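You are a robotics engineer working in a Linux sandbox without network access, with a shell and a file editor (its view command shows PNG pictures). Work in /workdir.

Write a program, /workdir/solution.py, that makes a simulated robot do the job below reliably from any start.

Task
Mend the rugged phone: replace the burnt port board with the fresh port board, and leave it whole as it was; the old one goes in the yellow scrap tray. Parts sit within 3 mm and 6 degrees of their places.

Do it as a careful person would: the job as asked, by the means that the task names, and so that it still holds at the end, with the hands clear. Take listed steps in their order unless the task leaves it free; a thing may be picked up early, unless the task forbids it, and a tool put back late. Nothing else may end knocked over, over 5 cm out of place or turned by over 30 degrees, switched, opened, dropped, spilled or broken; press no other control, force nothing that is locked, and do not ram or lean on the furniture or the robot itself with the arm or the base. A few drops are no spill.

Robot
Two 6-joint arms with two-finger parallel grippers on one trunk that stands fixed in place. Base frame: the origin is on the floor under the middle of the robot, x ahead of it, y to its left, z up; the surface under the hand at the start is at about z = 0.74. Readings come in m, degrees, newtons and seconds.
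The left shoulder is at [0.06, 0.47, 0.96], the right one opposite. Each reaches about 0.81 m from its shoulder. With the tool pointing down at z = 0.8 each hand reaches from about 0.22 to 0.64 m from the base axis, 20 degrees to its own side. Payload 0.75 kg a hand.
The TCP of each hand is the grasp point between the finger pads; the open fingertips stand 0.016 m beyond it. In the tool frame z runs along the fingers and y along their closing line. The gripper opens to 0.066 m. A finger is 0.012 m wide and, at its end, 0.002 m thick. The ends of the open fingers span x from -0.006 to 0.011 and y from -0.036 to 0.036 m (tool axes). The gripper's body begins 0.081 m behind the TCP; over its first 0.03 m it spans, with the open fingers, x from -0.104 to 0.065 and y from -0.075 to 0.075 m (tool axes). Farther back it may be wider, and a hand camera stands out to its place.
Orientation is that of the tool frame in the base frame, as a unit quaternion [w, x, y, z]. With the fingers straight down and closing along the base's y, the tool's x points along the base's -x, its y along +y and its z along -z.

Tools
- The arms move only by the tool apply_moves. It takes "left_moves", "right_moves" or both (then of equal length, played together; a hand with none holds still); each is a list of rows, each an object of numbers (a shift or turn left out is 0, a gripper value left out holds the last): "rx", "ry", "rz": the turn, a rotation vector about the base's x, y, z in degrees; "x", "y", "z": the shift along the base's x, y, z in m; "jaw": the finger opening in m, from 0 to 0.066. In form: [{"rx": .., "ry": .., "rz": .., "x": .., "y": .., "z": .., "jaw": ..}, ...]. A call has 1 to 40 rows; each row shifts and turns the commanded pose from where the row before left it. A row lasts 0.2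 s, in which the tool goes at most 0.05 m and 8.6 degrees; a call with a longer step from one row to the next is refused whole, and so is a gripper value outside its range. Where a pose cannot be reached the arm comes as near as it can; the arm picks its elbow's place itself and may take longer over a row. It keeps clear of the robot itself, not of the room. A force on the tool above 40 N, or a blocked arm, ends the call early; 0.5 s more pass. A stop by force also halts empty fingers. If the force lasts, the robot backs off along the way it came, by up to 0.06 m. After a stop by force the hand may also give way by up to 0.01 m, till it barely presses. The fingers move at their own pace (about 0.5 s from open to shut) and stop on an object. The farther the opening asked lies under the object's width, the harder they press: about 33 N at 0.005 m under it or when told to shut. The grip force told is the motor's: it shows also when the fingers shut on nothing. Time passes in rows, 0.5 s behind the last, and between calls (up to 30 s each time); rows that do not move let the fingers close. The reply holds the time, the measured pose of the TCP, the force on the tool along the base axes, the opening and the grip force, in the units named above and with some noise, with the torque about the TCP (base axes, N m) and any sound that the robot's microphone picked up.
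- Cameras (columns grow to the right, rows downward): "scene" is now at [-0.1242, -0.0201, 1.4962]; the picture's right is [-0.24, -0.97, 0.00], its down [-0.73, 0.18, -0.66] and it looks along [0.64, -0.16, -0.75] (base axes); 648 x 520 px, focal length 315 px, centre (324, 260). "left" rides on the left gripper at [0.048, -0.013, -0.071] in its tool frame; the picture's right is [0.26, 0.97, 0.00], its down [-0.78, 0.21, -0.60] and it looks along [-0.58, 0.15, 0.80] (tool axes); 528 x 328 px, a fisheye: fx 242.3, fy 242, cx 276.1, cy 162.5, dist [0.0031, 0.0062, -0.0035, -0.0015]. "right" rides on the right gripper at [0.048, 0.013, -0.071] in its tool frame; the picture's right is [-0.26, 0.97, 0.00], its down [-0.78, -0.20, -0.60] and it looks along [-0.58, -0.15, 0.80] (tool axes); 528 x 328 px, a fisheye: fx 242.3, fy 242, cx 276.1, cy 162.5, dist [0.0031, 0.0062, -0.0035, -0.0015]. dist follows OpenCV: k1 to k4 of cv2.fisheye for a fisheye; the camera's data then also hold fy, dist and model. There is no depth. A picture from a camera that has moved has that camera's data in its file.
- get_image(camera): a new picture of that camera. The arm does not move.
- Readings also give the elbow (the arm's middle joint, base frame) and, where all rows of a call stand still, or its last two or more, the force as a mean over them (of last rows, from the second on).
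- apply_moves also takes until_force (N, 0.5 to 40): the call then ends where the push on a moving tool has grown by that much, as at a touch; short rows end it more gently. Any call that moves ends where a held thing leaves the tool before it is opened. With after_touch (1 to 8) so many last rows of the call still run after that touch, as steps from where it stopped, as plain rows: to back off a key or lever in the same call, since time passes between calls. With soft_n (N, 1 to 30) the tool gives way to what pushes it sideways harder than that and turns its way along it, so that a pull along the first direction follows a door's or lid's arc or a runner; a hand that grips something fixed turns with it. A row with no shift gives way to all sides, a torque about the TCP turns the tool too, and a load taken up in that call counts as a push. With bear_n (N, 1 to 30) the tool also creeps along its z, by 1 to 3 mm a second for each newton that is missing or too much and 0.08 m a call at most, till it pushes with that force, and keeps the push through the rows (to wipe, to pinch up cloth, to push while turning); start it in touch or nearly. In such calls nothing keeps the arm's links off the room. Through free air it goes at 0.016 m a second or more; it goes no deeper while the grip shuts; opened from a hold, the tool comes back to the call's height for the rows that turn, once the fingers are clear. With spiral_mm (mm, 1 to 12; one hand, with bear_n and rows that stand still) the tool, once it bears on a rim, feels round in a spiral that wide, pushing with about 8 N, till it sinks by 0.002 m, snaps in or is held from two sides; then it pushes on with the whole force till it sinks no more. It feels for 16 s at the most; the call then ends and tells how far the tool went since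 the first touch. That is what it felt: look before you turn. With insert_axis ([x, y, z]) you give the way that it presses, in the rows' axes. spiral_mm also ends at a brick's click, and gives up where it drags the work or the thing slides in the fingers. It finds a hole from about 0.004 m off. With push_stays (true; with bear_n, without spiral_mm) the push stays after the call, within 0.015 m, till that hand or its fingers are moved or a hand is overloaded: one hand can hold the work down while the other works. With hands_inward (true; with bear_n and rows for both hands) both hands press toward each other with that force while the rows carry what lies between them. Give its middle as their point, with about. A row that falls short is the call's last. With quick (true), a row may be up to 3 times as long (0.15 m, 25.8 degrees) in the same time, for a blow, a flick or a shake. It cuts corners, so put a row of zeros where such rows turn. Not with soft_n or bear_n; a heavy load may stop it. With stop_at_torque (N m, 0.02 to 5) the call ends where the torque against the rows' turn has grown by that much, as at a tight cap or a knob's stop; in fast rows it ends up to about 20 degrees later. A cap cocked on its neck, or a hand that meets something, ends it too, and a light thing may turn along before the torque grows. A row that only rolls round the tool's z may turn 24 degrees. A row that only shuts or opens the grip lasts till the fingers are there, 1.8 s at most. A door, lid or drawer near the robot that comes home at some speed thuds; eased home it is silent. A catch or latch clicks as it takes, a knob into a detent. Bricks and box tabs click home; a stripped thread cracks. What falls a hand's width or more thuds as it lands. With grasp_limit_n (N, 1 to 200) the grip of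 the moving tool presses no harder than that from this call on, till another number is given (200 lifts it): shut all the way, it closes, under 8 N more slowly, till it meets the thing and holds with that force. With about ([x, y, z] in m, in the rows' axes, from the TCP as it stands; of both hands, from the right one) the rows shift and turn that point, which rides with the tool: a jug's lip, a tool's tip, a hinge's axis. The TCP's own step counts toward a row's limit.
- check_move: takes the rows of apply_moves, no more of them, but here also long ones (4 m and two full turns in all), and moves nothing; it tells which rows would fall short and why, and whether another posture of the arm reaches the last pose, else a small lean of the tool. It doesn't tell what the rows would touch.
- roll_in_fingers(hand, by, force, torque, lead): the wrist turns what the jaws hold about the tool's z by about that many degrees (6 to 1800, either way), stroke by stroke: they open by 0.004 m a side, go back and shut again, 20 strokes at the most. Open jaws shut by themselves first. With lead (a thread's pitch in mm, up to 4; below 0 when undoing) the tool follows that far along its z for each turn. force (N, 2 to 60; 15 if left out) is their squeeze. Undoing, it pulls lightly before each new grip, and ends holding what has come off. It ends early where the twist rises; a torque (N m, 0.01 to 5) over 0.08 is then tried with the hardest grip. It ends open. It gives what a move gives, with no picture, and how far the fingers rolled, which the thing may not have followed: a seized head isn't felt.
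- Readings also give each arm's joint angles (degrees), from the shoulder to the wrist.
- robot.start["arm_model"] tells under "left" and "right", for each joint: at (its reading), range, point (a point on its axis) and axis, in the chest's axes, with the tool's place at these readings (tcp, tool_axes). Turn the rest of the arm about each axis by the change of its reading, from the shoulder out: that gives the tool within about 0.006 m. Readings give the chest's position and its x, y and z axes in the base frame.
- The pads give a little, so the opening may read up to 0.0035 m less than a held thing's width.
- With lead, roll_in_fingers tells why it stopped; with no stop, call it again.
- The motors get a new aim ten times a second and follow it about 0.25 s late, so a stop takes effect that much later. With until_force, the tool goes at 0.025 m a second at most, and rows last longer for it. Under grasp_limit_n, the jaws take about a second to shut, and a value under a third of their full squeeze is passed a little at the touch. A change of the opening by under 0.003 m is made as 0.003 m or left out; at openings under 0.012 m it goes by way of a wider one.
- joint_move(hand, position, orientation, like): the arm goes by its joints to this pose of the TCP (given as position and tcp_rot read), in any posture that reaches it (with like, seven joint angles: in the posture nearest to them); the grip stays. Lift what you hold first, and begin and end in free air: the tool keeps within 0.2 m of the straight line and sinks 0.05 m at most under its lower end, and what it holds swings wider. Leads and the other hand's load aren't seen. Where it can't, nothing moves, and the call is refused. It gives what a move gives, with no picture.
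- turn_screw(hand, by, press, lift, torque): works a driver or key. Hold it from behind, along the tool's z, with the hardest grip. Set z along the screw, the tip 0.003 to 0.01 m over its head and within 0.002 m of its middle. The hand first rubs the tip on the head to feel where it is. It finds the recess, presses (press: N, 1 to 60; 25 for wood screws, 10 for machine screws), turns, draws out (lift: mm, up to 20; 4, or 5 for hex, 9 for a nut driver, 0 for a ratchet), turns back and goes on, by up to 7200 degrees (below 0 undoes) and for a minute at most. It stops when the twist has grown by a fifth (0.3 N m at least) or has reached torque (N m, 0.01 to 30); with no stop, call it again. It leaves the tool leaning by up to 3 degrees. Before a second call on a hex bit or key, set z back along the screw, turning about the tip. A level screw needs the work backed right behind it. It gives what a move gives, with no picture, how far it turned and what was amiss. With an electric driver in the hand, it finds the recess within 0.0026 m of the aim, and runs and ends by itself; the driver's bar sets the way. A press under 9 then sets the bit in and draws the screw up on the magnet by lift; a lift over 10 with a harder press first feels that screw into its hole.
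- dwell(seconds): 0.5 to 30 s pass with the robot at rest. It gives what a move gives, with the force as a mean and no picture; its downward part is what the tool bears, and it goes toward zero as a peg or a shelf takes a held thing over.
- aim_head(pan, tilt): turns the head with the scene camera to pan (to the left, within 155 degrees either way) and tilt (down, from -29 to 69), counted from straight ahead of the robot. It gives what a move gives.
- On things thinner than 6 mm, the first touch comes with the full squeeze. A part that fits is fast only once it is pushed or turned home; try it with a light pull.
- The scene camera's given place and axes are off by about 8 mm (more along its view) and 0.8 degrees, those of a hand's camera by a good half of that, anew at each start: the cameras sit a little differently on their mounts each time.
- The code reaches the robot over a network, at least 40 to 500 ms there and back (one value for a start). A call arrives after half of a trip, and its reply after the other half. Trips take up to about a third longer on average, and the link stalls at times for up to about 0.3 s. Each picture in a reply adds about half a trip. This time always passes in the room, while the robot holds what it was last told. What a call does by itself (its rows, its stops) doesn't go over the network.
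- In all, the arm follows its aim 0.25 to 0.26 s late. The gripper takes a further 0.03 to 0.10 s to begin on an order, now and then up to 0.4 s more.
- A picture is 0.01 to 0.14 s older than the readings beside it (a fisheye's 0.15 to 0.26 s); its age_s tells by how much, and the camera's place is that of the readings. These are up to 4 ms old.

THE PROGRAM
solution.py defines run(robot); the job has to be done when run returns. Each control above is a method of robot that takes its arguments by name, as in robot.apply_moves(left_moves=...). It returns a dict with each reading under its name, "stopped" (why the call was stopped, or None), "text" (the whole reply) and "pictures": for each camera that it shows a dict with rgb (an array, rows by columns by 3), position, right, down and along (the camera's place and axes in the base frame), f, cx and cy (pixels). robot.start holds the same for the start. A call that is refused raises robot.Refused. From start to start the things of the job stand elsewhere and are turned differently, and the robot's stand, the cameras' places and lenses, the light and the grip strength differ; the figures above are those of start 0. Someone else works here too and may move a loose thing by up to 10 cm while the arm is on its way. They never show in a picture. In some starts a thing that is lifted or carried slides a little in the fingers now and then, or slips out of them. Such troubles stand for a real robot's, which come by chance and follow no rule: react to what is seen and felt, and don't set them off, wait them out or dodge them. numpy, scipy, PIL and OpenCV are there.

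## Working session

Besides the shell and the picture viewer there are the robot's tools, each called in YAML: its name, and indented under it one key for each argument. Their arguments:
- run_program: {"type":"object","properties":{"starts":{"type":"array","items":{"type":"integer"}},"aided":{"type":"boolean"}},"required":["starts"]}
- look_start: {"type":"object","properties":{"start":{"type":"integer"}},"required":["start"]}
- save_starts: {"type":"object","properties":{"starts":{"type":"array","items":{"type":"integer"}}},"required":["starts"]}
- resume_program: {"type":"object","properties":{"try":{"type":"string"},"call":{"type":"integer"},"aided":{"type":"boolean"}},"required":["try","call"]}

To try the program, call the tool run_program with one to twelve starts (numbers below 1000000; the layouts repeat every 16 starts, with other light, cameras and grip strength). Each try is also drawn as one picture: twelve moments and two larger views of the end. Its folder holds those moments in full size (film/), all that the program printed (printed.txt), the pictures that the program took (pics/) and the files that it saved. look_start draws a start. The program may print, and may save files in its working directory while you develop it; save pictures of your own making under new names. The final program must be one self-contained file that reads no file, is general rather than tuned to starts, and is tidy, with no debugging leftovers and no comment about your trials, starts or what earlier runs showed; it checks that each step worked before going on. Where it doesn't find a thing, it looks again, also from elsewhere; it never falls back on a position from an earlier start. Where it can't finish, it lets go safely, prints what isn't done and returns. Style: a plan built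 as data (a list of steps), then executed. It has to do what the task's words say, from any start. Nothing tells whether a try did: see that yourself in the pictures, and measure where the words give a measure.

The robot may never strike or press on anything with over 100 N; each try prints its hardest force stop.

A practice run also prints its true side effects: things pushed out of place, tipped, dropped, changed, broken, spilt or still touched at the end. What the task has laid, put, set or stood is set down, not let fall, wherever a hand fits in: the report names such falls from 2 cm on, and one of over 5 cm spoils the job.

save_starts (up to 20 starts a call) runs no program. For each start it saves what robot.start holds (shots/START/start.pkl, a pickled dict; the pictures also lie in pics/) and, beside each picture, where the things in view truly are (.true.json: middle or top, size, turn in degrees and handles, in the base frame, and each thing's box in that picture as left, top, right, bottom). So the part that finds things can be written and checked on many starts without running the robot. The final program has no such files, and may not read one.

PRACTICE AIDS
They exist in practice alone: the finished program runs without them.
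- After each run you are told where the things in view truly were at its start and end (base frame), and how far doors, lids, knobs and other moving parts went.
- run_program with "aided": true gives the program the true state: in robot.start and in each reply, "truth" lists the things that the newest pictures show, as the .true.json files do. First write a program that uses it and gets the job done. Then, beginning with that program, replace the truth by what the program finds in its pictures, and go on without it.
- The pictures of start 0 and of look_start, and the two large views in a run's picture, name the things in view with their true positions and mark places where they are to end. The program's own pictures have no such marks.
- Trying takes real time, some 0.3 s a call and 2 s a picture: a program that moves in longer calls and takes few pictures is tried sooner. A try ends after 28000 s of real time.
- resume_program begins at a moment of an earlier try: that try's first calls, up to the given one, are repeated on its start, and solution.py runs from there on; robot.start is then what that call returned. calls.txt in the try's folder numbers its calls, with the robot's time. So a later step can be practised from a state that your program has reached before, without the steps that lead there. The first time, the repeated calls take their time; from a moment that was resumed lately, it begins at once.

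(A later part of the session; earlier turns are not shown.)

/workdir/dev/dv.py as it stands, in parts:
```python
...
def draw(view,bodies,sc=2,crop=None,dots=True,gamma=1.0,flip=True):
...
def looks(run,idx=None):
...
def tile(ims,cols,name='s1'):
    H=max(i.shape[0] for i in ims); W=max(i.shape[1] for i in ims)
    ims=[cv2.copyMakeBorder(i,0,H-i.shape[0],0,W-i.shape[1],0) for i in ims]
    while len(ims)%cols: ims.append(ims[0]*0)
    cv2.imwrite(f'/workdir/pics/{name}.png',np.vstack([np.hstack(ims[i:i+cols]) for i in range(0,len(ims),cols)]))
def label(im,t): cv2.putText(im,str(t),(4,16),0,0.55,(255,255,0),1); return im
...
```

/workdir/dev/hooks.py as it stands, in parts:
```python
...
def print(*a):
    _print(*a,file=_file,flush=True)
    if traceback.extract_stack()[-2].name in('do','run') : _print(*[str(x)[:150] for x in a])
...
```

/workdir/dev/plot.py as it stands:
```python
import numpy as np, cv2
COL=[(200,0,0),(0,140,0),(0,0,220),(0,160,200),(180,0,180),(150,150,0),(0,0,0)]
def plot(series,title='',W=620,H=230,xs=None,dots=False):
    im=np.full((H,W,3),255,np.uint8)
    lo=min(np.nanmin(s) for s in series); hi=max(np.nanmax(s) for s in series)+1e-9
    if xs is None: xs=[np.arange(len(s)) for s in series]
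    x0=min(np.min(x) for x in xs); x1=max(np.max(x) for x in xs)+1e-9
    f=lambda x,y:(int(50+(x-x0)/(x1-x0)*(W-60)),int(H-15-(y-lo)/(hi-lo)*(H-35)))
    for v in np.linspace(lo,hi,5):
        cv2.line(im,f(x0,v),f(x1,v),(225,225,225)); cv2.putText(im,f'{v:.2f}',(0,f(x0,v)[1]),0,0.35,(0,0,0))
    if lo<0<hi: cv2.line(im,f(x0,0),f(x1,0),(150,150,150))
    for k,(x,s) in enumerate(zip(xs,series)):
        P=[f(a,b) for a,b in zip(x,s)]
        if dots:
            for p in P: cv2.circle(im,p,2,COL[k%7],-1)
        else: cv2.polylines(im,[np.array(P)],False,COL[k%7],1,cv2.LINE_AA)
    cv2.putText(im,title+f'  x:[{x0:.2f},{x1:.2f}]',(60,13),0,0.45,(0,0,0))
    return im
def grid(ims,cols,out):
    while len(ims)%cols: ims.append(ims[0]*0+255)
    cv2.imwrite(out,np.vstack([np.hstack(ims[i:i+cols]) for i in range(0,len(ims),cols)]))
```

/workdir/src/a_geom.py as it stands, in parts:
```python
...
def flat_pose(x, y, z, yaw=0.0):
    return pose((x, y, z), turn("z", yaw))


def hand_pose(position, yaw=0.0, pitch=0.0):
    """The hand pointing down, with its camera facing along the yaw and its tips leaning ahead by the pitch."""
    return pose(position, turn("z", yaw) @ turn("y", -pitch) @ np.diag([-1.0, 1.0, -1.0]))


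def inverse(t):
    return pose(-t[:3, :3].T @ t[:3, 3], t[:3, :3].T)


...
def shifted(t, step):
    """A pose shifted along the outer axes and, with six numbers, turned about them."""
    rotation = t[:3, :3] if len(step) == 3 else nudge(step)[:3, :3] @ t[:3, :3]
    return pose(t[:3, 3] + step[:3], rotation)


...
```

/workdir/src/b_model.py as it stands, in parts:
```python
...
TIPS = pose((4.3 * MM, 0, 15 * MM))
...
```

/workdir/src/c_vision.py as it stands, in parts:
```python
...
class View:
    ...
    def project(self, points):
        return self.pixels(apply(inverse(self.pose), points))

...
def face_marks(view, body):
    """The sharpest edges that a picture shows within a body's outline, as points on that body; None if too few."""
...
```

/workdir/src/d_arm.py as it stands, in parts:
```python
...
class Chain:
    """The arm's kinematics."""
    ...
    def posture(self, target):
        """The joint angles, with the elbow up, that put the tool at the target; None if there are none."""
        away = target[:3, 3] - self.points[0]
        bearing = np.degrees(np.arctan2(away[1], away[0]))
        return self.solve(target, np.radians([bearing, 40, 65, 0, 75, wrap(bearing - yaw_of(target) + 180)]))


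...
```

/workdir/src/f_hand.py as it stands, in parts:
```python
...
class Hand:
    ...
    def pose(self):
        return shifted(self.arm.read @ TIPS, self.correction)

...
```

```bash
cd /workdir; grep -n -A40 "== take the speaker out" runs/035_start28/log.txt | cut -c1-220 | head -60; echo ------; grep -A45 "== press the cover" runs/035_start26/log.txt | cut -c1-230
```

```text
71:== take the speaker out (t=111, call 70)
72-  118 #73 L22 take tips [-21.1  62.8  51.1] dc [-0.6 -0.4  1.2  1.1 -0.7  0.2] hold:0.70/239 phon:0.86/848 cove:0.97/35 batt:1.00/14 spea:0.68/92 burn:0.80/69 tray:0.81/16
73-  120 #75 L23 take tips [-16.9  60.9  24.3] dc [-0.   0.  -0.3 -0.   0.   0.1] hold:0.59/235 phon:0.84/730 cove:1.00/33 spea:0.66/92 burn:0.77/73
74-         settle H0.0,1.0,-2.9,0.2 -> [-0.3  1.  -0.2  0.1 -0.   0.3] wind 0.3
75-  123 #77 L24 take tips [-16.6  61.   21.8] dc [-0.   0.2  0.2  0.  -0.   0. ] hold:0.57/235 phon:0.84/723 cove:1.00/32 spea:0.71/92 burn:0.72/74
76-  125 #79 L25 take tips [-18.3  61.3  13.9] dc [-0.   0.1 -0.1  0.   0.  -0. ] hold:0.60/246 phon:0.82/687 cove:1.00/35 spea:0.77/88 burn:0.71/75
77-         settle 1.3,0.8,0.8,0.1 -> [ 0.7 -0.2  0.5  0.  -0.2  0. ] wind 0.0
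78-         settle H-1.4,-1.9,-1.7,-0.1 H-0.0,-0.4,-0.9,-0.0 H-0.3,-0.3,-0.8,0.2 -> [-1.  -0.4 -1.1 -0.1  0.2  0.1] wind 0.4
79-  135 #87 L26 hold tips [-16.   62.6  14.2] dc [-0.2  0.1 -0.   0.   0.1 -0. ] hold:0.54/226 phon:0.82/625 cove:1.00/32 spea:0.82/67 burn:0.72/54
80-  138 #89 L27 take tips [-15.8  61.5  28.5] dc [ 0.1 -0.3  0.1  0.  -0.  -0. ] spea:1.00/173 hold:0.58/222 phon:0.83/711 cove:1.00/31 burn:0.61/38
81-         held [-0.1  0.3  5.9] at [-15.6  61.2  22.6   0.1   0.    0.2] w 0.0189 [([0.484, -0.073, 0.777], -180.0, 0)]
82-  144 #92 L28 lay_aside tips [-85.7  84.7  39.8] dc [ 0.1 -1.5 -0.3 -0.9 -0.5 -0.2] spea:0.65/173 hold:0.94/224 phon:0.83/456 cove:1.00/139 burn:0.80/69 tray:0.98/121 boar:1.00/135 fres:0.94/124
83-         SLID [-1.6  0.4  7.1] at [-86.1  84.2  32.5   7.4   7.1 -90.8] w 0.0189 [([0.415, -0.049, 0.787], 89.0, 1)]
84-take the speaker out: a pose is out of reach
85-take the speaker out: a pose is out of reach
86-take the speaker out: a pose is out of reach
87-take the speaker out: a pose is out of reach
88-take the speaker out: a pose is out of reach
89-Not done: take the speaker out; put the burnt board in the tray; put the fresh board in; put the speaker back; put the battery back; press the cover home; draw the hand away.
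------
== press the cover home (t=328, call 246)
  336 #249 L76 take tips [  99.4 -133.1   47.7] dc [-0.3  0.1  0.4 -0.9 -0.8 -0.5] cove:1.00/320
  338 #251 L77 take tips [  96.6 -131.2   16.8] dc [ 0.3 -0.3 -0.3  0.3  0.2  0. ] cove:0.99/305
         settle 1.4,0.0,-0.2,0.2 -> [-0.  -0.5 -0.6 -0.4 -0.2  0.2] wind 0.0
  340 #253 L78 take tips [  98.  -130.6   17.3] dc [ 0.   0.1  0.1  0.  -0.  -0. ] cove:0.99/304
  342 #255 L79 take tips [  98.  -131.6    6.8] dc [-0.2  0.2 -0.1  0.1  0.1 -0. ] cove:0.98/301
         settle H1.3,0.5,-2.3,0.1 H-1.2,-0.5,-0.9,-0.1 -> [ 0.7 -1.   0.3 -0.1 -0.3 -0. ] wind 0.8
  348 #261 L80 hold tips [  97.5 -129.9    4.6] dc [-0.  -0.3 -0.5 -0.   0.  -0. ] cove:0.97/279
  351 #263 L81 take tips [  97.5 -129.8   18.4] dc [0. 0. 0. 0. 0. 0.] cove:0.98/279
         held [-0.5 -7.9 14.6] at [ 101.8 -123.2    3.8    0.1   -0.   -29.9] w 0.0509 [([0.602, -0.259, 0.766], 150.0, 0)]
  356 #266 L82 put_in tips [-2.  13.1 47.9] dc [ 0.7  0.1  0.3  0.4 -0.2  0.4] cove:0.88/272 hold:0.99/118 phon:0.69/187 tray:0.71/38
         held [-0.5 -7.9 14.6] at [-1.6 21.  33.3  0.4  0.1  0.3] w 0.0509 [([0.497, -0.114, 0.794], -179.0, 0)]
  358 #268 L83 put_in tips [-1.9 12.  28.7] dc [-0.  -0.4 -0.2  0.   0.1 -0.1] cove:0.96/279 hold:1.00/146 phon:0.93/132 tray:0.44/32
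         held [-0.5 -7.9 14.6] at [-1.5 19.8 14.1 -0.1  0.3  0.2] w 0.0509 [([0.498, -0.115, 0.776], -180.0, 0)]
         settle 1.5,-0.8,-1.1,-0.2 H0.4,-0.2,-1.3,-0.2 H-0.6,0.2,1.4,-0.0 -0.7,-0.6,-0.2,0.0 H0.7,0.3,1.5,0.0 H1.9,0.1,0.9,-0.2 -> [ 0.3  0.  -0.9  0.1 -0.  -0.1] wind 0.6
  366 #275 L84 put_in tips [-0.3 11.3 28.5] dc [ 0. -0.  0. -0.  0.  0.] cove:0.93/279 hold:0.99/133 phon:0.65/211 tray:0.43/30
         held [-0.5 -7.9 14.6] at [ 0.2 19.1 13.9 -0.1  0.  -0.3] w 0.0509 [([0.499, -0.116, 0.775], -180.0, 0)]
         RELEASE cover [ 0.18  0.13  6.92 -0.09  0.05 -0.31]
  373 #280 L85 examine tips [-0.7 10.  48.5] dc [ 0.   0.4 -0.1  0.  -0.1  0.1] hold:0.99/206 phon:0.91/180 tray:0.74/35
  375 #282 L86 examine tips [-46.    8.4  46.4] dc [-0.5 -0.2  0.2  0.2  0.2  0. ] hold:0.92/258 phon:0.96/171 burn:0.94/62 tray:0.98/133
         refit cover 0.24/608 [-5.2 23.9 16.7  0.   0.  -1.3] 
         refit_askew cover 0.99/611 [-0.4 19.5  8.8  0.   0.5  0.4] [([0.5, -0.116, 0.77], -180.0, 0)]
press the cover home: the cover isn't in its seat
  380 #286 L87 take tips [ 0.7  9.1 54.5] dc [ 0.3  0.  -0.1 -0.2 -0.2 -0.1] hold:1.00/204 phon:0.91/204 cove:1.00/312 tray:0.58/38
  382 #288 L88 take tips [-1.  13.  36.5] dc [-0.2 -0.2 -0.   0.1  0.1  0.1] hold:1.00/201 phon:0.92/205 cove:0.98/306 tray:0.51/35
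         settle 1.0,-1.3,-1.2,-0.1 -> [ 0.9 -1.  -1.8  0.  -0.  -0.1] wind 0.0
  384 #290 L89 take tips [-1.2 12.7 37. ] dc [-0.2 -0.  -0.1  0.   0.1  0. ] hold:1.00/202 phon:0.91/205 cove:0.99/306 tray:0.51/35
  386 #292 L90 take tips [ 2.9 10.  25.4] dc [ 0.8 -0.2  0.3  0.  -0.1 -0.2] hold:0.99/160 phon:0.92/227 cove:0.96/302 tray:0.46/26
         settle H-3.2,1.9,0.1,0.5 -0.1,-1.5,0.1,-0.0 -> [ 0.7 -1.   0.   0.1  0.  -0. ] wind 0.5
         settle H0.7,-0.9,-2.0,-0.0 H-0.5,-1.0,-1.5,-0.2 -> [ 0.4  0.7 -0.   0.2 -0.2  0.1] wind 0.6
  396 #300 L91 hold tips [-0.2 11.5 23.7] dc [-0.  -0.  -0.2 -0.   0.1  0. ] hold:0.99/111 phon:0.82/259 cove:0.93/281 tray:0.45/29
  398 #302 L92 take tips [-0.4 11.1 38.6] dc [-0.1  0.1 -0.1  0.   0.1  0. ] cove:0.89/268 hold:0.98/112 phon:0.75/257 tray:0.54/35
         held [-0.5 -8.  14.9] at [-0.1 19.  23.6  0.1  0.7  0.1] w 0.0509 [([0.5, -0.116, 0.785], -180.0, 0)]
  402 #305 L93 put_in tips [-0.8 11.1 46.7] dc [ 0.2  0.1 -0.  -0.   0.   0. ] cove:0.86/273 hold:0.98/113 phon:0.77/248 tray:0.59/37
         held [-0.5 -8.  14.9] at [-0.4 19.1 31.7  0.1  0.2  0.1] w 0.0509 [([0.499, -0.116, 0.793], -180.0, 1)]
  404 #307 L94 put_in tips [-2.  11.6 27.8] dc [-0.2  0.   0.1 -0.1 -0.2 -0. ] cove:0.92/281 hold:0.99/116 phon:0.93/131 tray:0.50/32
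         held [-0.5 -8.  14.9] at [-1.5 19.5 12.8 -0.1  0.1  0.1] w 0.0509 [([0.498, -0.116, 0.774], -180.0, 1)]
         settle 1.5,-0.5,0.2,-0.1 0.8,-0.8,0.3,-0.1 -> [ 0.5 -0.4  0.3 -0.   0.1 -0.1] wind 0.0
  407 #310 L95 put_in tips [-0.4 11.5 27.7] dc [-0.1  0.1  0.1  0.   0.   0. ] cove:0.85/281 hold:0.99/127 phon:0.71/189 tray:0.50/32
         held [-0.5 -8.  14.9] at [ 0.2 19.5 12.8  0.1 -0.1 -0.4] w 0.0509 [([0.499, -0.116, 0.774], -180.0, 1)]
         RELEASE cover [ 0.16  0.48  5.78  0.08 -0.05 -0.42]
  413 #315 L96 examine tips [-1.  11.7 48.8] dc [ 0.3 -0.   0.   0.1  0.1  0. ] hold:0.99/207 phon:0.88/173 tray:0.57/37
  415 #317 L97 examine tips [-47.3  13.7  44.1] dc [ 0.6  1.   0.1  0.4 -0.4  0.1] hold:0.89/257 phon:0.90/156 burn:0.91/67 tray:0.99/134
         refit cover 0.29/600 [-4.8 23.9 16.7  0.   0.   0.2] 
         refit_askew cover 0.99/601 [-0.6 19.2  8.5  0.2  0.2  0.4] [([0.5, -0.116, 0.77], -180.0, 0)]
  420 #320 L98 close_up tips [ 0.2 18.5 40.2] dc [-0.8 -1.2 -0.  -0.4  0.3  0. ] hold:0.99/211 phon:0.93/256 cove:0.99/275 tray:0.50/36
```

View /workdir/runs/035_start28/film.png

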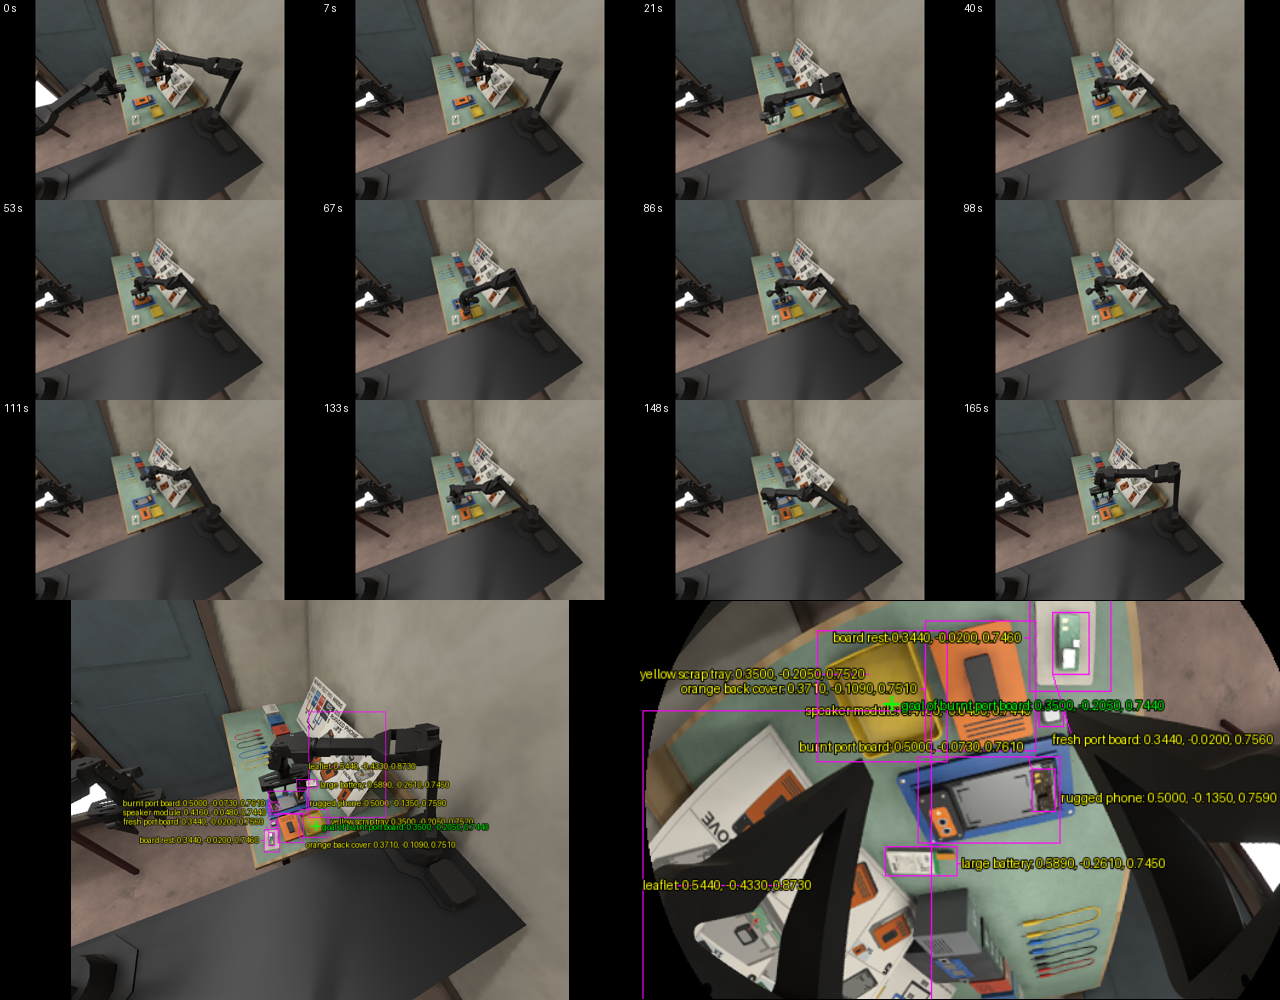

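```bash
cd /workdir && cat dev/dv.py
```

```text
import sys,pickle,glob,time; sys.path.insert(0,'/workdir/dev')
from plot import *
for f in ('a_geom','b_model','c_vision','d_arm','e_bench','f_hand'): exec(open(f'/workdir/src/{f}.py').read())
np.set_printoptions(precision=3, suppress=True, linewidth=170)
def draw(view,bodies,sc=2,crop=None,dots=True,gamma=1.0,flip=True):
    im=(255*(view.rgb[...,::-1]/255.)**gamma).astype(np.uint8)
    im=cv2.resize(im,None,fx=sc,fy=sc,interpolation=cv2.INTER_CUBIC)
    if dots:
      for b in bodies:
        e=edges_of(view,b,bodies); e.find(2); er=e.errors()
        for p,w,r in zip(e.pixels,e.weights,er):
            cv2.circle(im,tuple((((p+0.5)*sc-0.5)*16).round().astype(int)),14,(0,255,0) if w>0 and abs(r)<0.7 else (0,255,255) if w>0 and abs(r)<1.2 else (255,0,255),-1,cv2.LINE_AA,4)
    if crop is not None:
        x0,y0,x1,y1=[int(c*sc) for c in crop]; im=im[y0:y1,x0:x1]
    return np.ascontiguousarray(im[::-1,::-1]) if flip else im
def ortho(view,T,xr,yr,z,res=0.15,gamma=1.0,step=10):
    xs=np.arange(xr[0],xr[1],res); ys=np.arange(yr[1],yr[0],-res)
    X,Y=np.meshgrid(xs,ys); P=apply(T,np.stack([X,Y,X*0+z],-1)*MM)
    im=sample(view.rgb,view.project(P),cv2.INTER_CUBIC)[...,::-1]
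    im=np.ascontiguousarray((255*(im/255.)**gamma).astype(np.uint8))
    for x in range(int(np.ceil(xr[0]/step))*step,int(xr[1]),step):
        u=int(round((x-xr[0])/res)); cv2.putText(im,str(x),(u+2,12),0,0.4,(0,255,255)); cv2.line(im,(u,0),(u,8),(0,255,255))
        for y in range(int(np.ceil(yr[0]/step))*step,int(yr[1]),step):
            v=int(round((yr[1]-y)/res)); cv2.putText(im,str(y),(2,v-2),0,0.4,(0,255,255)); cv2.drawMarker(im,(u,v),(0,255,255),0,5)
    return im
def logviews(path):
    out=[]; last=None
    for tag,r,c in pickle.load(open(path,'rb')):
        if 'right_position' in r: last=r
        if 'pictures' in r and 'right' in r['pictures'] and 'right_position' not in r:
            v=View(r['pictures']['right']); v.read=last; v.tag=tag; v.truth=r.get('truth'); out.append(v)
    return out
from scipy.optimize import least_squares
def bundle(V,build,P,free,reaches=(8,5,3,2,2),verbose=True):
    """build(P,counts)-> {name:(blocks)}; each view has .scene(P)-> list of (name,pose). Fits P[free] and camera poses."""
    for reach in reaches:
        S={n:Shape(b) for n,b in build(P).items()}
        obs=[]
        for v in V:
            names=[n for n,_ in v.scene(P)]; B=[Body(S[n],T) for n,T in v.scene(P)]
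            if not getattr(v,'fixed',False): fit(v,B,{v:spread(20,6)},(reach,))
            o=[]
            for b in B:
                e=Edges(v,b,B); e.find(v,reach); o.append(e)
            obs.append(o)
        def res(P,poses):
            S2={n:Shape(b,counts=S[n].counts) for n,b in build(P).items()}
            out=[]
            for v,o,T in zip(V,obs,poses):
                Ti=inverse(T)
                out.append(np.concatenate([((v.pixels(apply(Ti@Tb,S2[n].points[e.index]))-e.targets)*e.normals).sum(1) for (n,Tb),e in zip(v.scene(P),o)]))
            return out
        w0=[np.concatenate([e.weights for e in o]) for o in obs]
        for width in (reach,reach/2,max(reach/3,.7),max(reach/4,.5)):
            poses=[v.pose for v in V]; r0=res(P,poses); JP=[]
            for k in free:
                Q=dict(P); Q[k]+=0.01; JP.append([(a-b)/0.01 for a,b in zip(res(Q,poses),r0)])
            JC=[]
            for k in range(6):
                d=np.zeros(6); d[k]=1e-5; JC.append([(a-b)/1e-5 for a,b in zip(res(P,[T@nudge(d) for T in poses]),r0)])
            n=len(free); N=n+6*len(V); H=np.diag(np.r_[np.full(n,0.3),np.tile(spread(20,6)**-2.,len(V))]); g=np.zeros(N)
            for i,v in enumerate(V):
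                J=np.array([j[i] for j in JP]+[j[i]*(0 if getattr(v,'fixed',False) else 1) for j in JC]).T; w=w0[i]/(1+(r0[i]/width)**2)**2; ix=np.r_[np.arange(n),n+6*i+np.arange(6)]
                H[np.ix_(ix,ix)]+=J.T@(J*w[:,None]); g[ix]+=J.T@(w*r0[i])
            d=-np.linalg.solve(H,g)
            for k,x in zip(free,d): P[k]+=x
            for i,v in enumerate(V): v.pose=v.pose@nudge(d[n+6*i:n+6*i+6])
        r=np.concatenate(r0); w=np.concatenate(w0)>0
        if verbose: print('reach',reach,'median',np.median(abs(r[w])).round(3),'inl',((abs(r)<0.7)&w).mean().round(3))
    sd=np.sqrt(np.diag(np.linalg.inv(H)))
    print(', '.join(f'{k}={P[k]:.2f}±{s:.2f}' for k,s in zip(free,sd)))
    return P
def bodies_of(v,build,P):
    S={n:Shape(b) for n,b in build(P).items()}; return [Body(S[n],T) for n,T in v.scene(P)]
def zoom(rgb,box,sc,gamma=0.5,step=20):
    x0,y0,x1,y1=box
    im=(255*(rgb[y0:y1,x0:x1,::-1]/255.)**gamma).astype(np.uint8); im=cv2.resize(im,None,fx=sc,fy=sc,interpolation=cv2.INTER_CUBIC)
    for x in range(-(-x0//step)*step,x1,step):
        u=int((x-x0+0.5)*sc); cv2.putText(im,str(x),(u+2,12),0,0.4,(0,255,255))
        for y in range(-(-y0//step)*step,y1,step):
            v=int((y-y0+0.5)*sc); cv2.putText(im,str(y),(2,v-2),0,0.4,(0,255,255)); cv2.drawMarker(im,(u,v),(0,255,255),0,5)
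    return im
SH={n:Shape(b) for n,b in SHAPES.items()}
def looks(run,idx=None):
    out=[]; D=pickle.load(open(glob.glob(f'/workdir/runs/{run}_*/looks.pkl')[0] if len(run)<=3 else f'/workdir/runs/{run}/looks.pkl','rb'))
    for i,L in enumerate(D['looks']):
        if idx is not None and i not in idx and i-len(D['looks']) not in idx: continue
        pic=dict(L['pic']); pic['rgb']=cv2.imdecode(pic['rgb'],1)
        v=View(pic); v.pose=L['pose']; v.L=L; v.D=D; v.tag=f"{run} L{i} {L['tag']}"; v.i=i
        v.hand=shifted(L['read']@TIPS,L['correction']); v.hide(Body(Fingers(L['width']),v.hand).solids())
        b=v.bench=Bench(); b.clearance,b.middle=D['clearance'],L['middle']
        for n,(at,d) in L['things'].items(): b.put(n,at)
        out.append(v)
    return out
def show(V,cols=2,sc=1.8,name='s1',**k): tile([label(draw(v,v.bench.bodies(),sc=sc,**k),v.tag) for v in V],cols,name)
def tile(ims,cols,name='s1'):
    H=max(i.shape[0] for i in ims); W=max(i.shape[1] for i in ims)
    ims=[cv2.copyMakeBorder(i,0,H-i.shape[0],0,W-i.shape[1],0) for i in ims]
    while len(ims)%cols: ims.append(ims[0]*0)
    cv2.imwrite(f'/workdir/pics/{name}.png',np.vstack([np.hstack(ims[i:i+cols]) for i in range(0,len(ims),cols)]))
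def label(im,t): cv2.putText(im,str(t),(4,16),0,0.55,(255,255,0),1); return im
KEY={'fresh board':'fresh port board','burnt board':'burnt port board','speaker':'speaker module','battery':'large battery','cover':'orange back cover','phone':'rugged phone','tray':'yellow scrap tray','board rest':'board rest'}
def truth_of(v,name,V=()):
    for u in [v,*V]:
        for t in u.L['truth'] or []:
            if t['name']==KEY[name] and 'centre' in t: return t
```

```bash
cd /workdir && cat > /tmp/a.py <<'EOF'
exec(open('dev/dv.py').read())
V=looks('035_start28',[26,27,28,29])
v0=V[0]; b0=v0.bench.things['speaker']; marks=face_marks(v0,b0)
ims=[]
for v in V:
    b=v.bench.things['speaker']; c=v.project(b.pose[:3,3]+(0,0,0.004)); crop=(c[0]-40,c[1]-35,c[0]+40,c[1]+35)
    ims.append(label(draw(v,[b],sc=4,crop=crop,dots=False),v.tag))
for v in V:
    b=v.bench.things['speaker']; c=v.project(b.pose[:3,3]+(0,0,0.004)); crop=(c[0]-40,c[1]-35,c[0]+40,c[1]+35)
    b.marks=marks; b.pose=v.hand@inverse(v0.hand)@b0.pose if v is not v0 else b.pose
    ims.append(label(draw(v,[b],sc=4,crop=crop),v.tag))
tile(ims,4)
EOF
python3 /tmp/a.py
```

```text
(no output)
```

View /workdir/pics/s1.png

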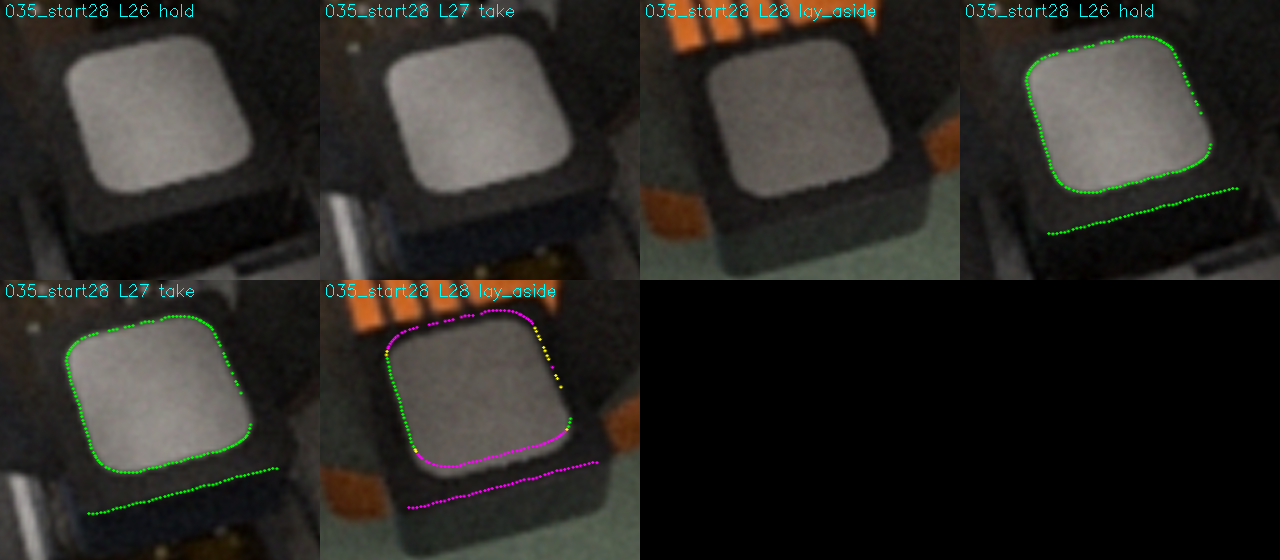

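```bash
cd /workdir && grep -h SLID runs/03[2-5]_*/log.txt | cut -c1-170; echo; grep -A24 "== put the battery back" runs/035_start29/log.txt | cut -c1-210; grep -h "RELEASE" runs/035_start29/log.txt;  grep -n "tray:" runs/035_start29/log.txt | sed 's/.* \(L[0-9]* [a-z_]*\).*\(tray:[0-9./]*\).*/\1 \2/' | tr '\n' ';'
```

```text
         SLID [-0.1 -7.9 14.1] at [-1.5 19.5 17.1 -0.3  0.6 -1.2] w 0.023 [([0.499, -0.116, 0.778], 179.0, 0)]
         SLID [14.6 -1.4  6.3] at [-1.3 67.5 18.5  1.7  0.6 -5. ] w 0.0115 [([0.497, -0.069, 0.773], 177.0, 3)]
         SLID [-0.1 -7.5 16.4] at [-2.1 19.2 17.8 -0.2  0.8 -1. ] w 0.023 [([0.549, -0.165, 0.779], 178.0, 0)]
         SLID [-0.1 -7.8 14.8] at [-3.5 19.4 15.8 -0.6  0.9 -0.6] w 0.0229 [([0.498, -0.116, 0.777], 178.0, 1)]
         SLID [-0.  -7.3 14.1] at [-130.4   23.6   35.1   -1.3   -1.4  -90.7] w 0.0229 [([0.369, -0.11, 0.796], 89.0, 2)]
         SLID [-0.2 -6.7 14.2] at [-130.8   26.2    3.5   -0.8    0.2  -89.9] w 0.0229 [([0.369, -0.109, 0.764], 90.0, 0)]
         SLID [-0.1 -7.2 15.1] at [-0.8 20.4 34.1  1.   0.3  1.7] w 0.0229 [([0.5, -0.117, 0.796], -178.0, 2)]
         SLID [-0.1 -7.2 15.1] at [ 1.2 19.7 17.1 -1.5  0.2 -0. ] w 0.0229 [([0.502, -0.117, 0.78], 180.0, 1)]
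         SLID [-0.  -6.9 14.9] at [ 0.5 18.2 14.5 -4.6  0.2 -0.4] w 0.0229 [([0.501, -0.118, 0.776], 179.0, 4)]
         SLID [-0.1 -6.6 15.1] at [ 1.6 18.  13.9 -4.5  0.3 -0.3] w 0.0229 [([0.502, -0.118, 0.776], 179.0, 4)]
         SLID [-0.2 -6.6 15.4] at [ 2.  18.2 14.  -4.5 -0.5 -0.3] w 0.0229 [([0.503, -0.118, 0.777], 179.0, 4)]
         SLID [-0.2 -6.6 15.8] at [ 2.1 18.1 14.  -4.6 -0.7 -0.3] w 0.0229 [([0.503, -0.118, 0.777], 179.0, 4)]
         SLID [-0.2 -6.7 16.2] at [ 2.6 18.2 14.1 -4.7 -0.8  0.5] w 0.0229 [([0.504, -0.118, 0.777], 180.0, 4)]
         SLID [-0.2 -6.7 16.5] at [ 2.3 17.9 15.7 -3.2  0.1 -0.7] w 0.0229 [([0.503, -0.119, 0.777], 180.0, 3)]
         SLID [-0.2 -6.8 16.9] at [ 2.3 18.4 14.7 -4.2  0.2 -0.2] w 0.0229 [([0.503, -0.118, 0.776], -180.0, 4)]
         SLID [-0.3 -6.8 17.2] at [ 1.9 18.4 13.6 -4.   0.3 -0.7] w 0.0229 [([0.503, -0.119, 0.776], 180.0, 4)]
         SLID [-0.3 -6.9 17.4] at [ 0.5 12.3 28.3 -3.8 -0.1 -0. ] w 0.0229 [([0.501, -0.125, 0.79], -180.0, 4)]
         SLID [-0.3 -7.  17.4] at [ 2.4 17.5 16.  -1.1  0.4 -0.9] w 0.0229 [([0.504, -0.122, 0.779], 179.0, 1)]
         SLID [-0.4 -7.  17.7] at [ 1.4 18.4 13.6 -3.5  0.  -0. ] w 0.0229 [([0.503, -0.121, 0.777], -180.0, 4)]
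         SLID [-0.3 -6.9 18. ] at [ 1.  18.5 12.9 -3.6 -0.1 -0.9] w 0.0229 [([0.504, -0.121, 0.777], 179.0, 4)]
         SLID [-0.  -6.8 18.4] at [-0.  18.2 12.5 -3.5 -0.4 -0.7] w 0.0229 [([0.504, -0.122, 0.777], 179.0, 4)]
         SLID [-0.  -6.8 18.5] at [ 0.  19.  12.1 -3.5 -0.1 -0.7] w 0.0229 [([0.505, -0.122, 0.777], 179.0, 4)]
         SLID [ 0.  -6.8 18.3] at [-0.8 19.6 13.6 -1.9  0.1  0.9] w 0.0229 [([0.506, -0.123, 0.778], 180.0, 3)]
         SLID [ 0.2 -6.8 18.2] at [-0.6 19.6 14.2 -1.3 -0.1  0.7] w 0.0229 [([0.507, -0.123, 0.779], 179.0, 2)]
         SLID [ 0.3 -6.6 18.3] at [-1.3 19.9 13.3 -2.2 -0.1  0.6] w 0.0229 [([0.507, -0.123, 0.778], 178.0, 3)]
         SLID [ 0.2 -5.9 18.6] at [-1.1 19.5 12.6 -2.7  0.2  0.9] w 0.0229 [([0.508, -0.123, 0.778], 178.0, 3)]
         SLID [ 0.7 -7.  17.9] at [ 3.4 12.6 28.2  4.4 -1.1 -0.6] w 0.0229 [([0.513, -0.133, 0.794], 177.0, 4)]
         SLID [ 0.8 -7.4 17.9] at [ 4.2 16.3 15.9  0.8  0.3 -0.2] w 0.0229 [([0.512, -0.128, 0.781], 178.0, 1)]
         SLID [ 0.4 -7.4 17.8] at [-15.   18.   14.9  -1.    0.6   1.4] w 0.0229 [([0.491, -0.124, 0.779], 180.0, 2)]
         SLID [ 0.5 -7.  17.8] at [-6.5 22.5 12.5 -3.   0.8  1. ] w 0.0229 [([0.5, -0.119, 0.776], 179.0, 4)]
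         SLID [ 0.6 -7.7 18.2] at [-4.3 23.6 11.9 -3.2  0.6  0.7] w 0.0229 [([0.504, -0.12, 0.776], 179.0, 4)]
         SLID [  0.7 -10.9  18.2] at [-1.7 22.9 12.3 -3.9 -0.3  0.3] w 0.0229 [([0.508, -0.124, 0.777], 177.0, 4)]
         SLID [  0.4 -11.   18.4] at [ 2.2 15.4 12.6 -0.2  0.9 -0.3] w 0.0229 [([0.512, -0.129, 0.779], 178.0, 2)]
         SLID [  0.1 -12.1  18.2] at [ 2.6 16.8 12.9 -0.1  0.6 -0.3] w 0.0231 [([0.512, -0.129, 0.779], 178.0, 2)]
         SLID [ -0.2 -13.1  18.1] at [ 2.3 18.2 13.7  0.   0.1 -0.1] w 0.0231 [([0.511, -0.129, 0.779], 177.0, 2)]
         SLID [ -0.2 -14.2  17.9] at [ 0.6 19.6 13.8  0.3  0.5 -0.2] w 0.0231 [([0.509, -0.129, 0.779], 177.0, 2)]
         SLID [-0.3 -8.4 15.4] at [-2.6 19.4 16.6  0.1  1.  -1.3] w 0.023 [([0.498, -0.116, 0.778], 179.0, 0)]
         SLID [13.4 -1.8  6.5] at [-0.8 62.4 10.6 -0.2  0.2  0.1] w 0.0109 [([0.499, -0.072, 0.765], -180.0, 1)]
         SLID [ 1.  -7.2 13.2] at [-1.6 20.  18.4  0.1 -1.6  0.2] w 0.0508 [([0.498, -0.116, 0.778], 179.0, 2)]
         SLID [ 0.2 -7.5 14.5] at [  98.4 -124.6   36.     0.4   -0.5  -30.2] w 0.0508 [([0.599, -0.261, 0.798], 149.0, 0)]
         SLID [ -0.1 -11.6   7.1] at [ 1.3 19.1 27.8  0.  -0.8 -0.3] w 0.0472 [([0.501, -0.116, 0.783], 180.0, 1)]
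         SLID [-0.2 -7.8 14.8] at [ 0.3 20.2 15.   0.7  0.2 -0.3] w 0.0508 [([0.5, -0.116, 0.776], 180.0, 1)]
         SLID [-0.2 -7.7 14.9] at [ 105.5 -120.3   37.     0.    -0.1  -30.1] w 0.0508 [([0.604, -0.254, 0.798], 150.0, 1)]
         SLID [  0.2 -12.5   7.2] at [-79.5 128.9  36.   -0.3  -0.8 -74.5] w 0.0471 [([0.419, -0.008, 0.792], 106.0, 1)]
         SLID [ 0.3 -7.9 14.4] at [ 101.7 -125.9   32.2   -0.3   -0.9  -30.6] w 0.0509 [([0.601, -0.262, 0.794], 149.0, 1)]
         SLID [13.7 -1.8  7.2] at [ 3.3 58.2 34.4 -0.3 -3.3 -0.9] w 0.0109 [([0.503, -0.076, 0.788], 179.0, 4)]
         SLID [-0.3 -7.8 20.7] at [-131.1   25.6   30.2   -1.3   -0.   -90.7] w 0.0508 [([0.37, -0.11, 0.791], 90.0, 1)]
         SLID [-1.6  0.4  7.1] at [-86.1  84.2  32.5   7.4   7.1 -90.8] w 0.0189 [([0.415, -0.049, 0.787], 89.0, 1)]
         SLID [-0.3 -7.8 16.1] at [ 0.5 18.6 19.5 -0.2  0.  -0.7] w 0.0508 [([0.5, -0.166, 0.781], 180.0, 0)]
         SLID [ 0.9 -7.6 15.4] at [-3.1 19.  16.1 -0.4 -0.3 -0.2] w 0.051 [([0.497, -0.116, 0.778], 180.0, 1)]
         SLID [14.4 -1.7  5.8] at [ 4.6 57.9 34.8 -0.4 -1.9  0.2] w 0.0108 [([0.505, -0.076, 0.787], -180.0, 2)]
         SLID [-0.9 -7.8 15. ] at [   6.4 -145.8    4.1   -0.4   -0.8  -89.5] w 0.0509 [([0.507, -0.282, 0.766], 90.0, 0)]

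== put the battery back (t=290, call 190)
  296 #193 L65 take tips [-130.4   20.1   47.5] dc [ 0.1 -0.7 -1.1 -0.8  0.   0.2] hold:1.00/238 phon:0.84/967 cove:0.86/319 batt:0.97/206 spea:0.95/87 burn:0.95/94 tray:0.84/140 boar:1.00/78 fres:0.88/81
  299 #195 L66 take tips [-130.9   20.1    6.2] dc [-0.5  0.6 -0.2  0.1  0.2  0. ] hold:0.98/183 phon:0.81/906 cove:0.81/254 batt:0.08/206 spea:0.87/75 burn:0.82/100 tray:0.91/99 boar:1.00/77 fres:0.70/70
         refit battery 0.28/197 [-125.1    8.   -10.    -0.     0.   -90.4] 
put the battery back: the battery isn't where it was
  308 #200 L67 find tips [-214.2    6.5  112.6] dc [ 1.4 -1.1  0.7 -0.1 -0.3 -0.3] hold:0.99/395 phon:0.79/1003 cove:0.87/366 spea:0.77/86 burn:0.85/96 tray:1.00/194 boar:1.00/88 fres:0.80/71
         refit battery 0.96/206 [-158.4    7.9  -10.     0.     0.   -90.6] 
         refit battery 0.56/206 [-190.3    8.2  -10.     0.    -0.    89.5] 
         refit battery 0.44/198 [-164.2    1.4  -10.     0.    -0.   179.6] 
         refit battery 0.46/116 [  19.6 -103.     0.     0.     0.     0.1] 
         refit battery 0.38/204 [-25.2  28.3   7.    0.    0.    3.7] 
         refit battery 0.28/189 [-184.3  -36.1   15.     0.     0.    -0.4] 
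      locate battery [ 342.9 -174.3  740.    -0.    -0.   -90.5]
  314 #203 L68 take tips [-171.2    5.8   47.3] dc [-1.2  0.9 -0.6  0.   0.2  0.2] hold:0.99/316 phon:0.80/948 cove:0.89/360 spea:0.83/75 burn:0.98/41 tray:0.88/178 boar:1.00/91 fres:0.79/66 batt:0.95/206
  317 #205 L69 take tips [-171.6    9.9    7. ] dc [-0.1  0.8 -0.1  0.1  0.1  0.1] hold:0.96/249 phon:0.76/891 cove:0.91/224 spea:0.71/72 burn:1.00/28 tray:0.86/160 boar:0.99/68 fres:0.62/64 batt:0.98/206
         settle H1.3,-1.7,-1.6,-0.4 0.7,-1.3,-0.1,0.1 -> [ 1.  -0.9 -0.1  0.  -0.2 -0.1] wind 0.4
  321 #208 L70 take tips [-171.6    9.3    5.7] dc [-0.1  0.   0.2  0.   0.  -0. ] hold:0.96/233 phon:0.73/870 cove:0.94/192 spea:0.65/72 burn:0.93/27 tray:0.79/158 boar:1.00/64 fres:0.62/60 batt:0.98/206
  324 #210 L71 take tips [-170.7    6.9   -8. ] dc [-0.2  0.1 -0.1  0.   0.   0.1] hold:0.98/173 phon:0.77/785 cove:0.90/90 spea:0.68/82 burn:0.35/23 tray:0.56/153 boar:1.00/41 fres:0.67/58 batt:0.98/206
         settle H0.2,1.0,2.4,-0.1 -> [ 0.1 -0.3  0.1 -0.1 -0.3  0.2] wind 0.1
         settle H-0.4,0.3,-1.8,-0.1 -> [ 1.   1.3  0.1  0.1 -0.2 -0.1] wind 0.4
  332 #216 L72 hold tips [-170.1    6.3   -7.7] dc [ 0.1  0.  -0.2  0.  -0.  -0. ] hold:1.00/120 phon:0.77/709 cove:0.96/74 spea:0.59/44 burn:0.30/27 tray:0.57/142 boar:1.00/45 fres:0.52/48 batt:0.99/189
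  336 #218 L73 take tips [-169.     7.2    7.4] dc [-0.  -0.1  0.1 -0.  -0.   0. ] batt:1.00/389 hold:0.99/172 phon:0.75/773 cove:0.89/241 spea:0.67/46 burn:0.21/34 tray:0.57/134 boar:1.00/62 fres:0.63/54
         held [ -0.1 -12.6   2.3] at [-156.4    7.1    5.2    0.5   -0.1  -90.2] w 0.0473 [([0.344, -0.178, 0.761], 90.0, 1)]
  344 #221 L74 put_in tips [ 0.7  2.5 35.7] dc [-0.6 -0.6 -0.2 -0.3  0.2 -0.6] batt:1.00/389 hold:1.00/142 phon:0.85/250 cove:1.00/156 spea:0.86/14 tray:0.00/21
         held [ -0.1 -12.6   2.3] at [ 1.  15.1 33.3 -0.5  0.4 -1.2] w 0.0473 [([0.501, -0.17, 0.789], 179.0, 1)]
         RELEASE cover [ 0.    0.    0.36  0.06 -0.27  0.  ]
         RELEASE battery [ 0.    0.    0.09 -0.02  0.14 -0.  ]
         RELEASE speaker [ 0.    0.    0.57 -0.34  0.22  0.  ]
         RELEASE burnt board [ 0.    0.   -0.54 -0.14 -0.06 -0.  ]
         RELEASE fresh board [ 0.36  0.29  4.41 -0.01 -0.24 -0.07]
         RELEASE speaker [ 0.2   0.2   5.23 -0.2   0.05 -0.03]
         RELEASE battery [ 0.38 -0.21  3.97 -0.04 -0.16  0.22]
         RELEASE cover [ 0.53  0.28  6.73  0.02 -0.04 -0.41]
L1 find tray:0.89/62;L2 take tray:0.38/16;L3 take tray:0.07/14;L4 take tray:0.00/13;L5 take tray:0.00/14;L6 hold tray:0.00/15;L7 take tray:0.00/13;L12 take tray:1.00/22;L13 take tray:1.00/12;L14 take tray:1.00/16;L17 take tray:1.00/15;L18 lay_aside tray:0.99/110;L19 set_down tray:0.91/88;L20 set_down tray:0.91/70;L21 set_down tray:0.84/140;L22 take tray:1.00/70;L23 take tray:0.94/31;L24 take tray:0.94/32;L25 take tray:0.93/15;L26 hold tray:0.83/12;L27 take tray:0.93/44;L28 lay_aside tray:1.00/60;L29 set_down tray:0.95/41;L30 set_down tray:1.00/35;L31 set_down tray:0.98/63;L38 scrap tray:0.99/84;L39 set_down tray:0.96/81;L40 set_down tray:0.99/77;L41 set_down tray:0.96/98;L42 scrap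 tray:1.00/98;L43 take tray:1.00/123;L44 take tray:0.98/117;L45 take tray:0.99/117;L46 take tray:0.97/117;L47 hold tray:0.96/130;L48 take tray:0.92/137;L53 examine tray:0.54/37;L54 take tray:0.97/63;L55 take tray:0.93/44;L56 take tray:1.00/42;L57 take tray:1.00/38;L58 hold tray:1.00/30;L59 take tray:1.00/41;L60 put_in tray:1.00/57;L63 examine tray:0.97/68;L64 examine tray:0.99/75;L65 take tray:0.84/140;L66 take tray:0.91/99;L67 find tray:1.00/194;L68 take tray:0.88/178;L69 take tray:0.86/160;L70 take tray:0.79/158;L71 take tray:0.56/153;L72 hold tray:0.57/142;L73 take tray:0.57/134;L74 put_in tray:0.00/21;L77 examine tray:0.00/23;L78 examine tray:0.24/72;L85 put_in tray:0.25/16;L86 put_in tray:0.00/14;L87 put_in tray:0.07/14;L88 put_in tray:0.00/13;L89 put_in tray:0.00/13;L90 examine tray:0.14/14;L91 examine tray:0.66/135;L92 close_up tray:0.00/15;L93 close_up tray:0.00/17;
```

View /workdir/runs/035_start29/film.png

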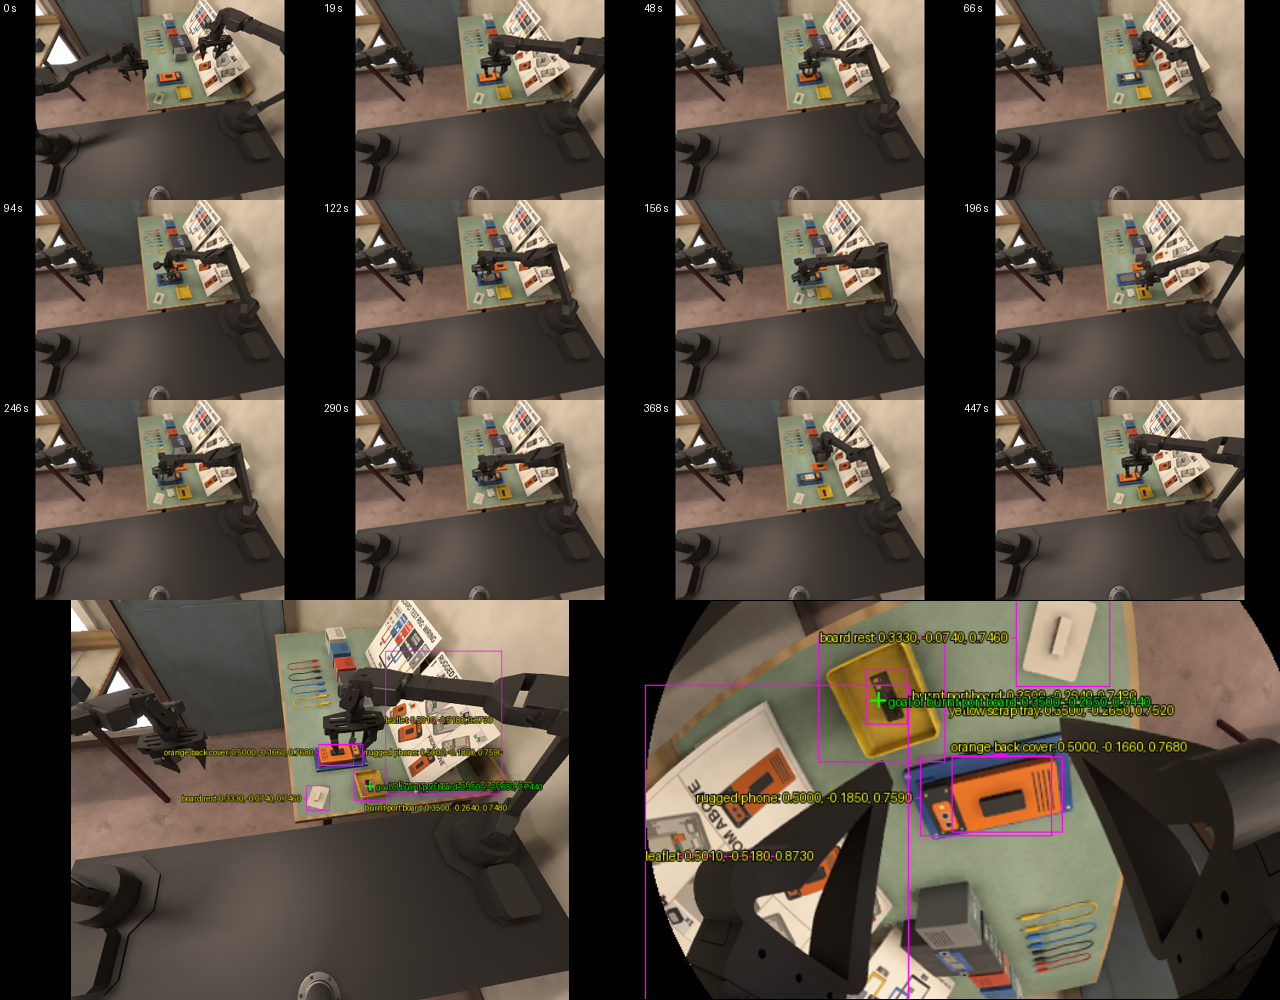

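```bash
cd /workdir && cat > /tmp/a.py <<'EOF'
exec(open('dev/dv.py').read())
V=looks('035_start28',[28]); v=V[0]
ch=Chain({'arm_model':v.D['model'],'chest position':[0,0,0.96]})
print(np.degrees(ch.range))
for yaw in (-120,-90,-60,0,60):
  for p in (12,22):
    t=flat_pose(0.415,-0.049,0.74,yaw)@hand_pose((0,0,0.004),0,p)
    print(yaw,p,np.degrees(ch.posture(shifted(t,-v.L['correction'])@inverse(TIPS))).round(0))
EOF
python3 /tmp/a.py
```

```text
[[-175.  175.]
 [-104.   66.]
 [  28.  178.]
 [-175.  175.]
 [-105.  126.]
 [-175.  175.]]
-120 12 [ 50.  62.  47.  -0.  83. 169.]AttributeError: 'NoneType' object has no attribute 'degrees'

The above exception was the direct cause of the following exception:

Traceback (most recent call last):
  File "/tmp/a.py", line 8, in <module>
    print(yaw,p,np.degrees(ch.posture(shifted(t,-v.L['correction'])@inverse(TIPS))).round(0))
                ~~~~~~~~~~^^^^^^^^^^^^^^^^^^^^^^^^^^^^^^^^^^^^^^^^^^^^^^^^^^^^^^^^^
TypeError: loop of ufunc does not support argument 0 of type NoneType which has no callable degrees method
```

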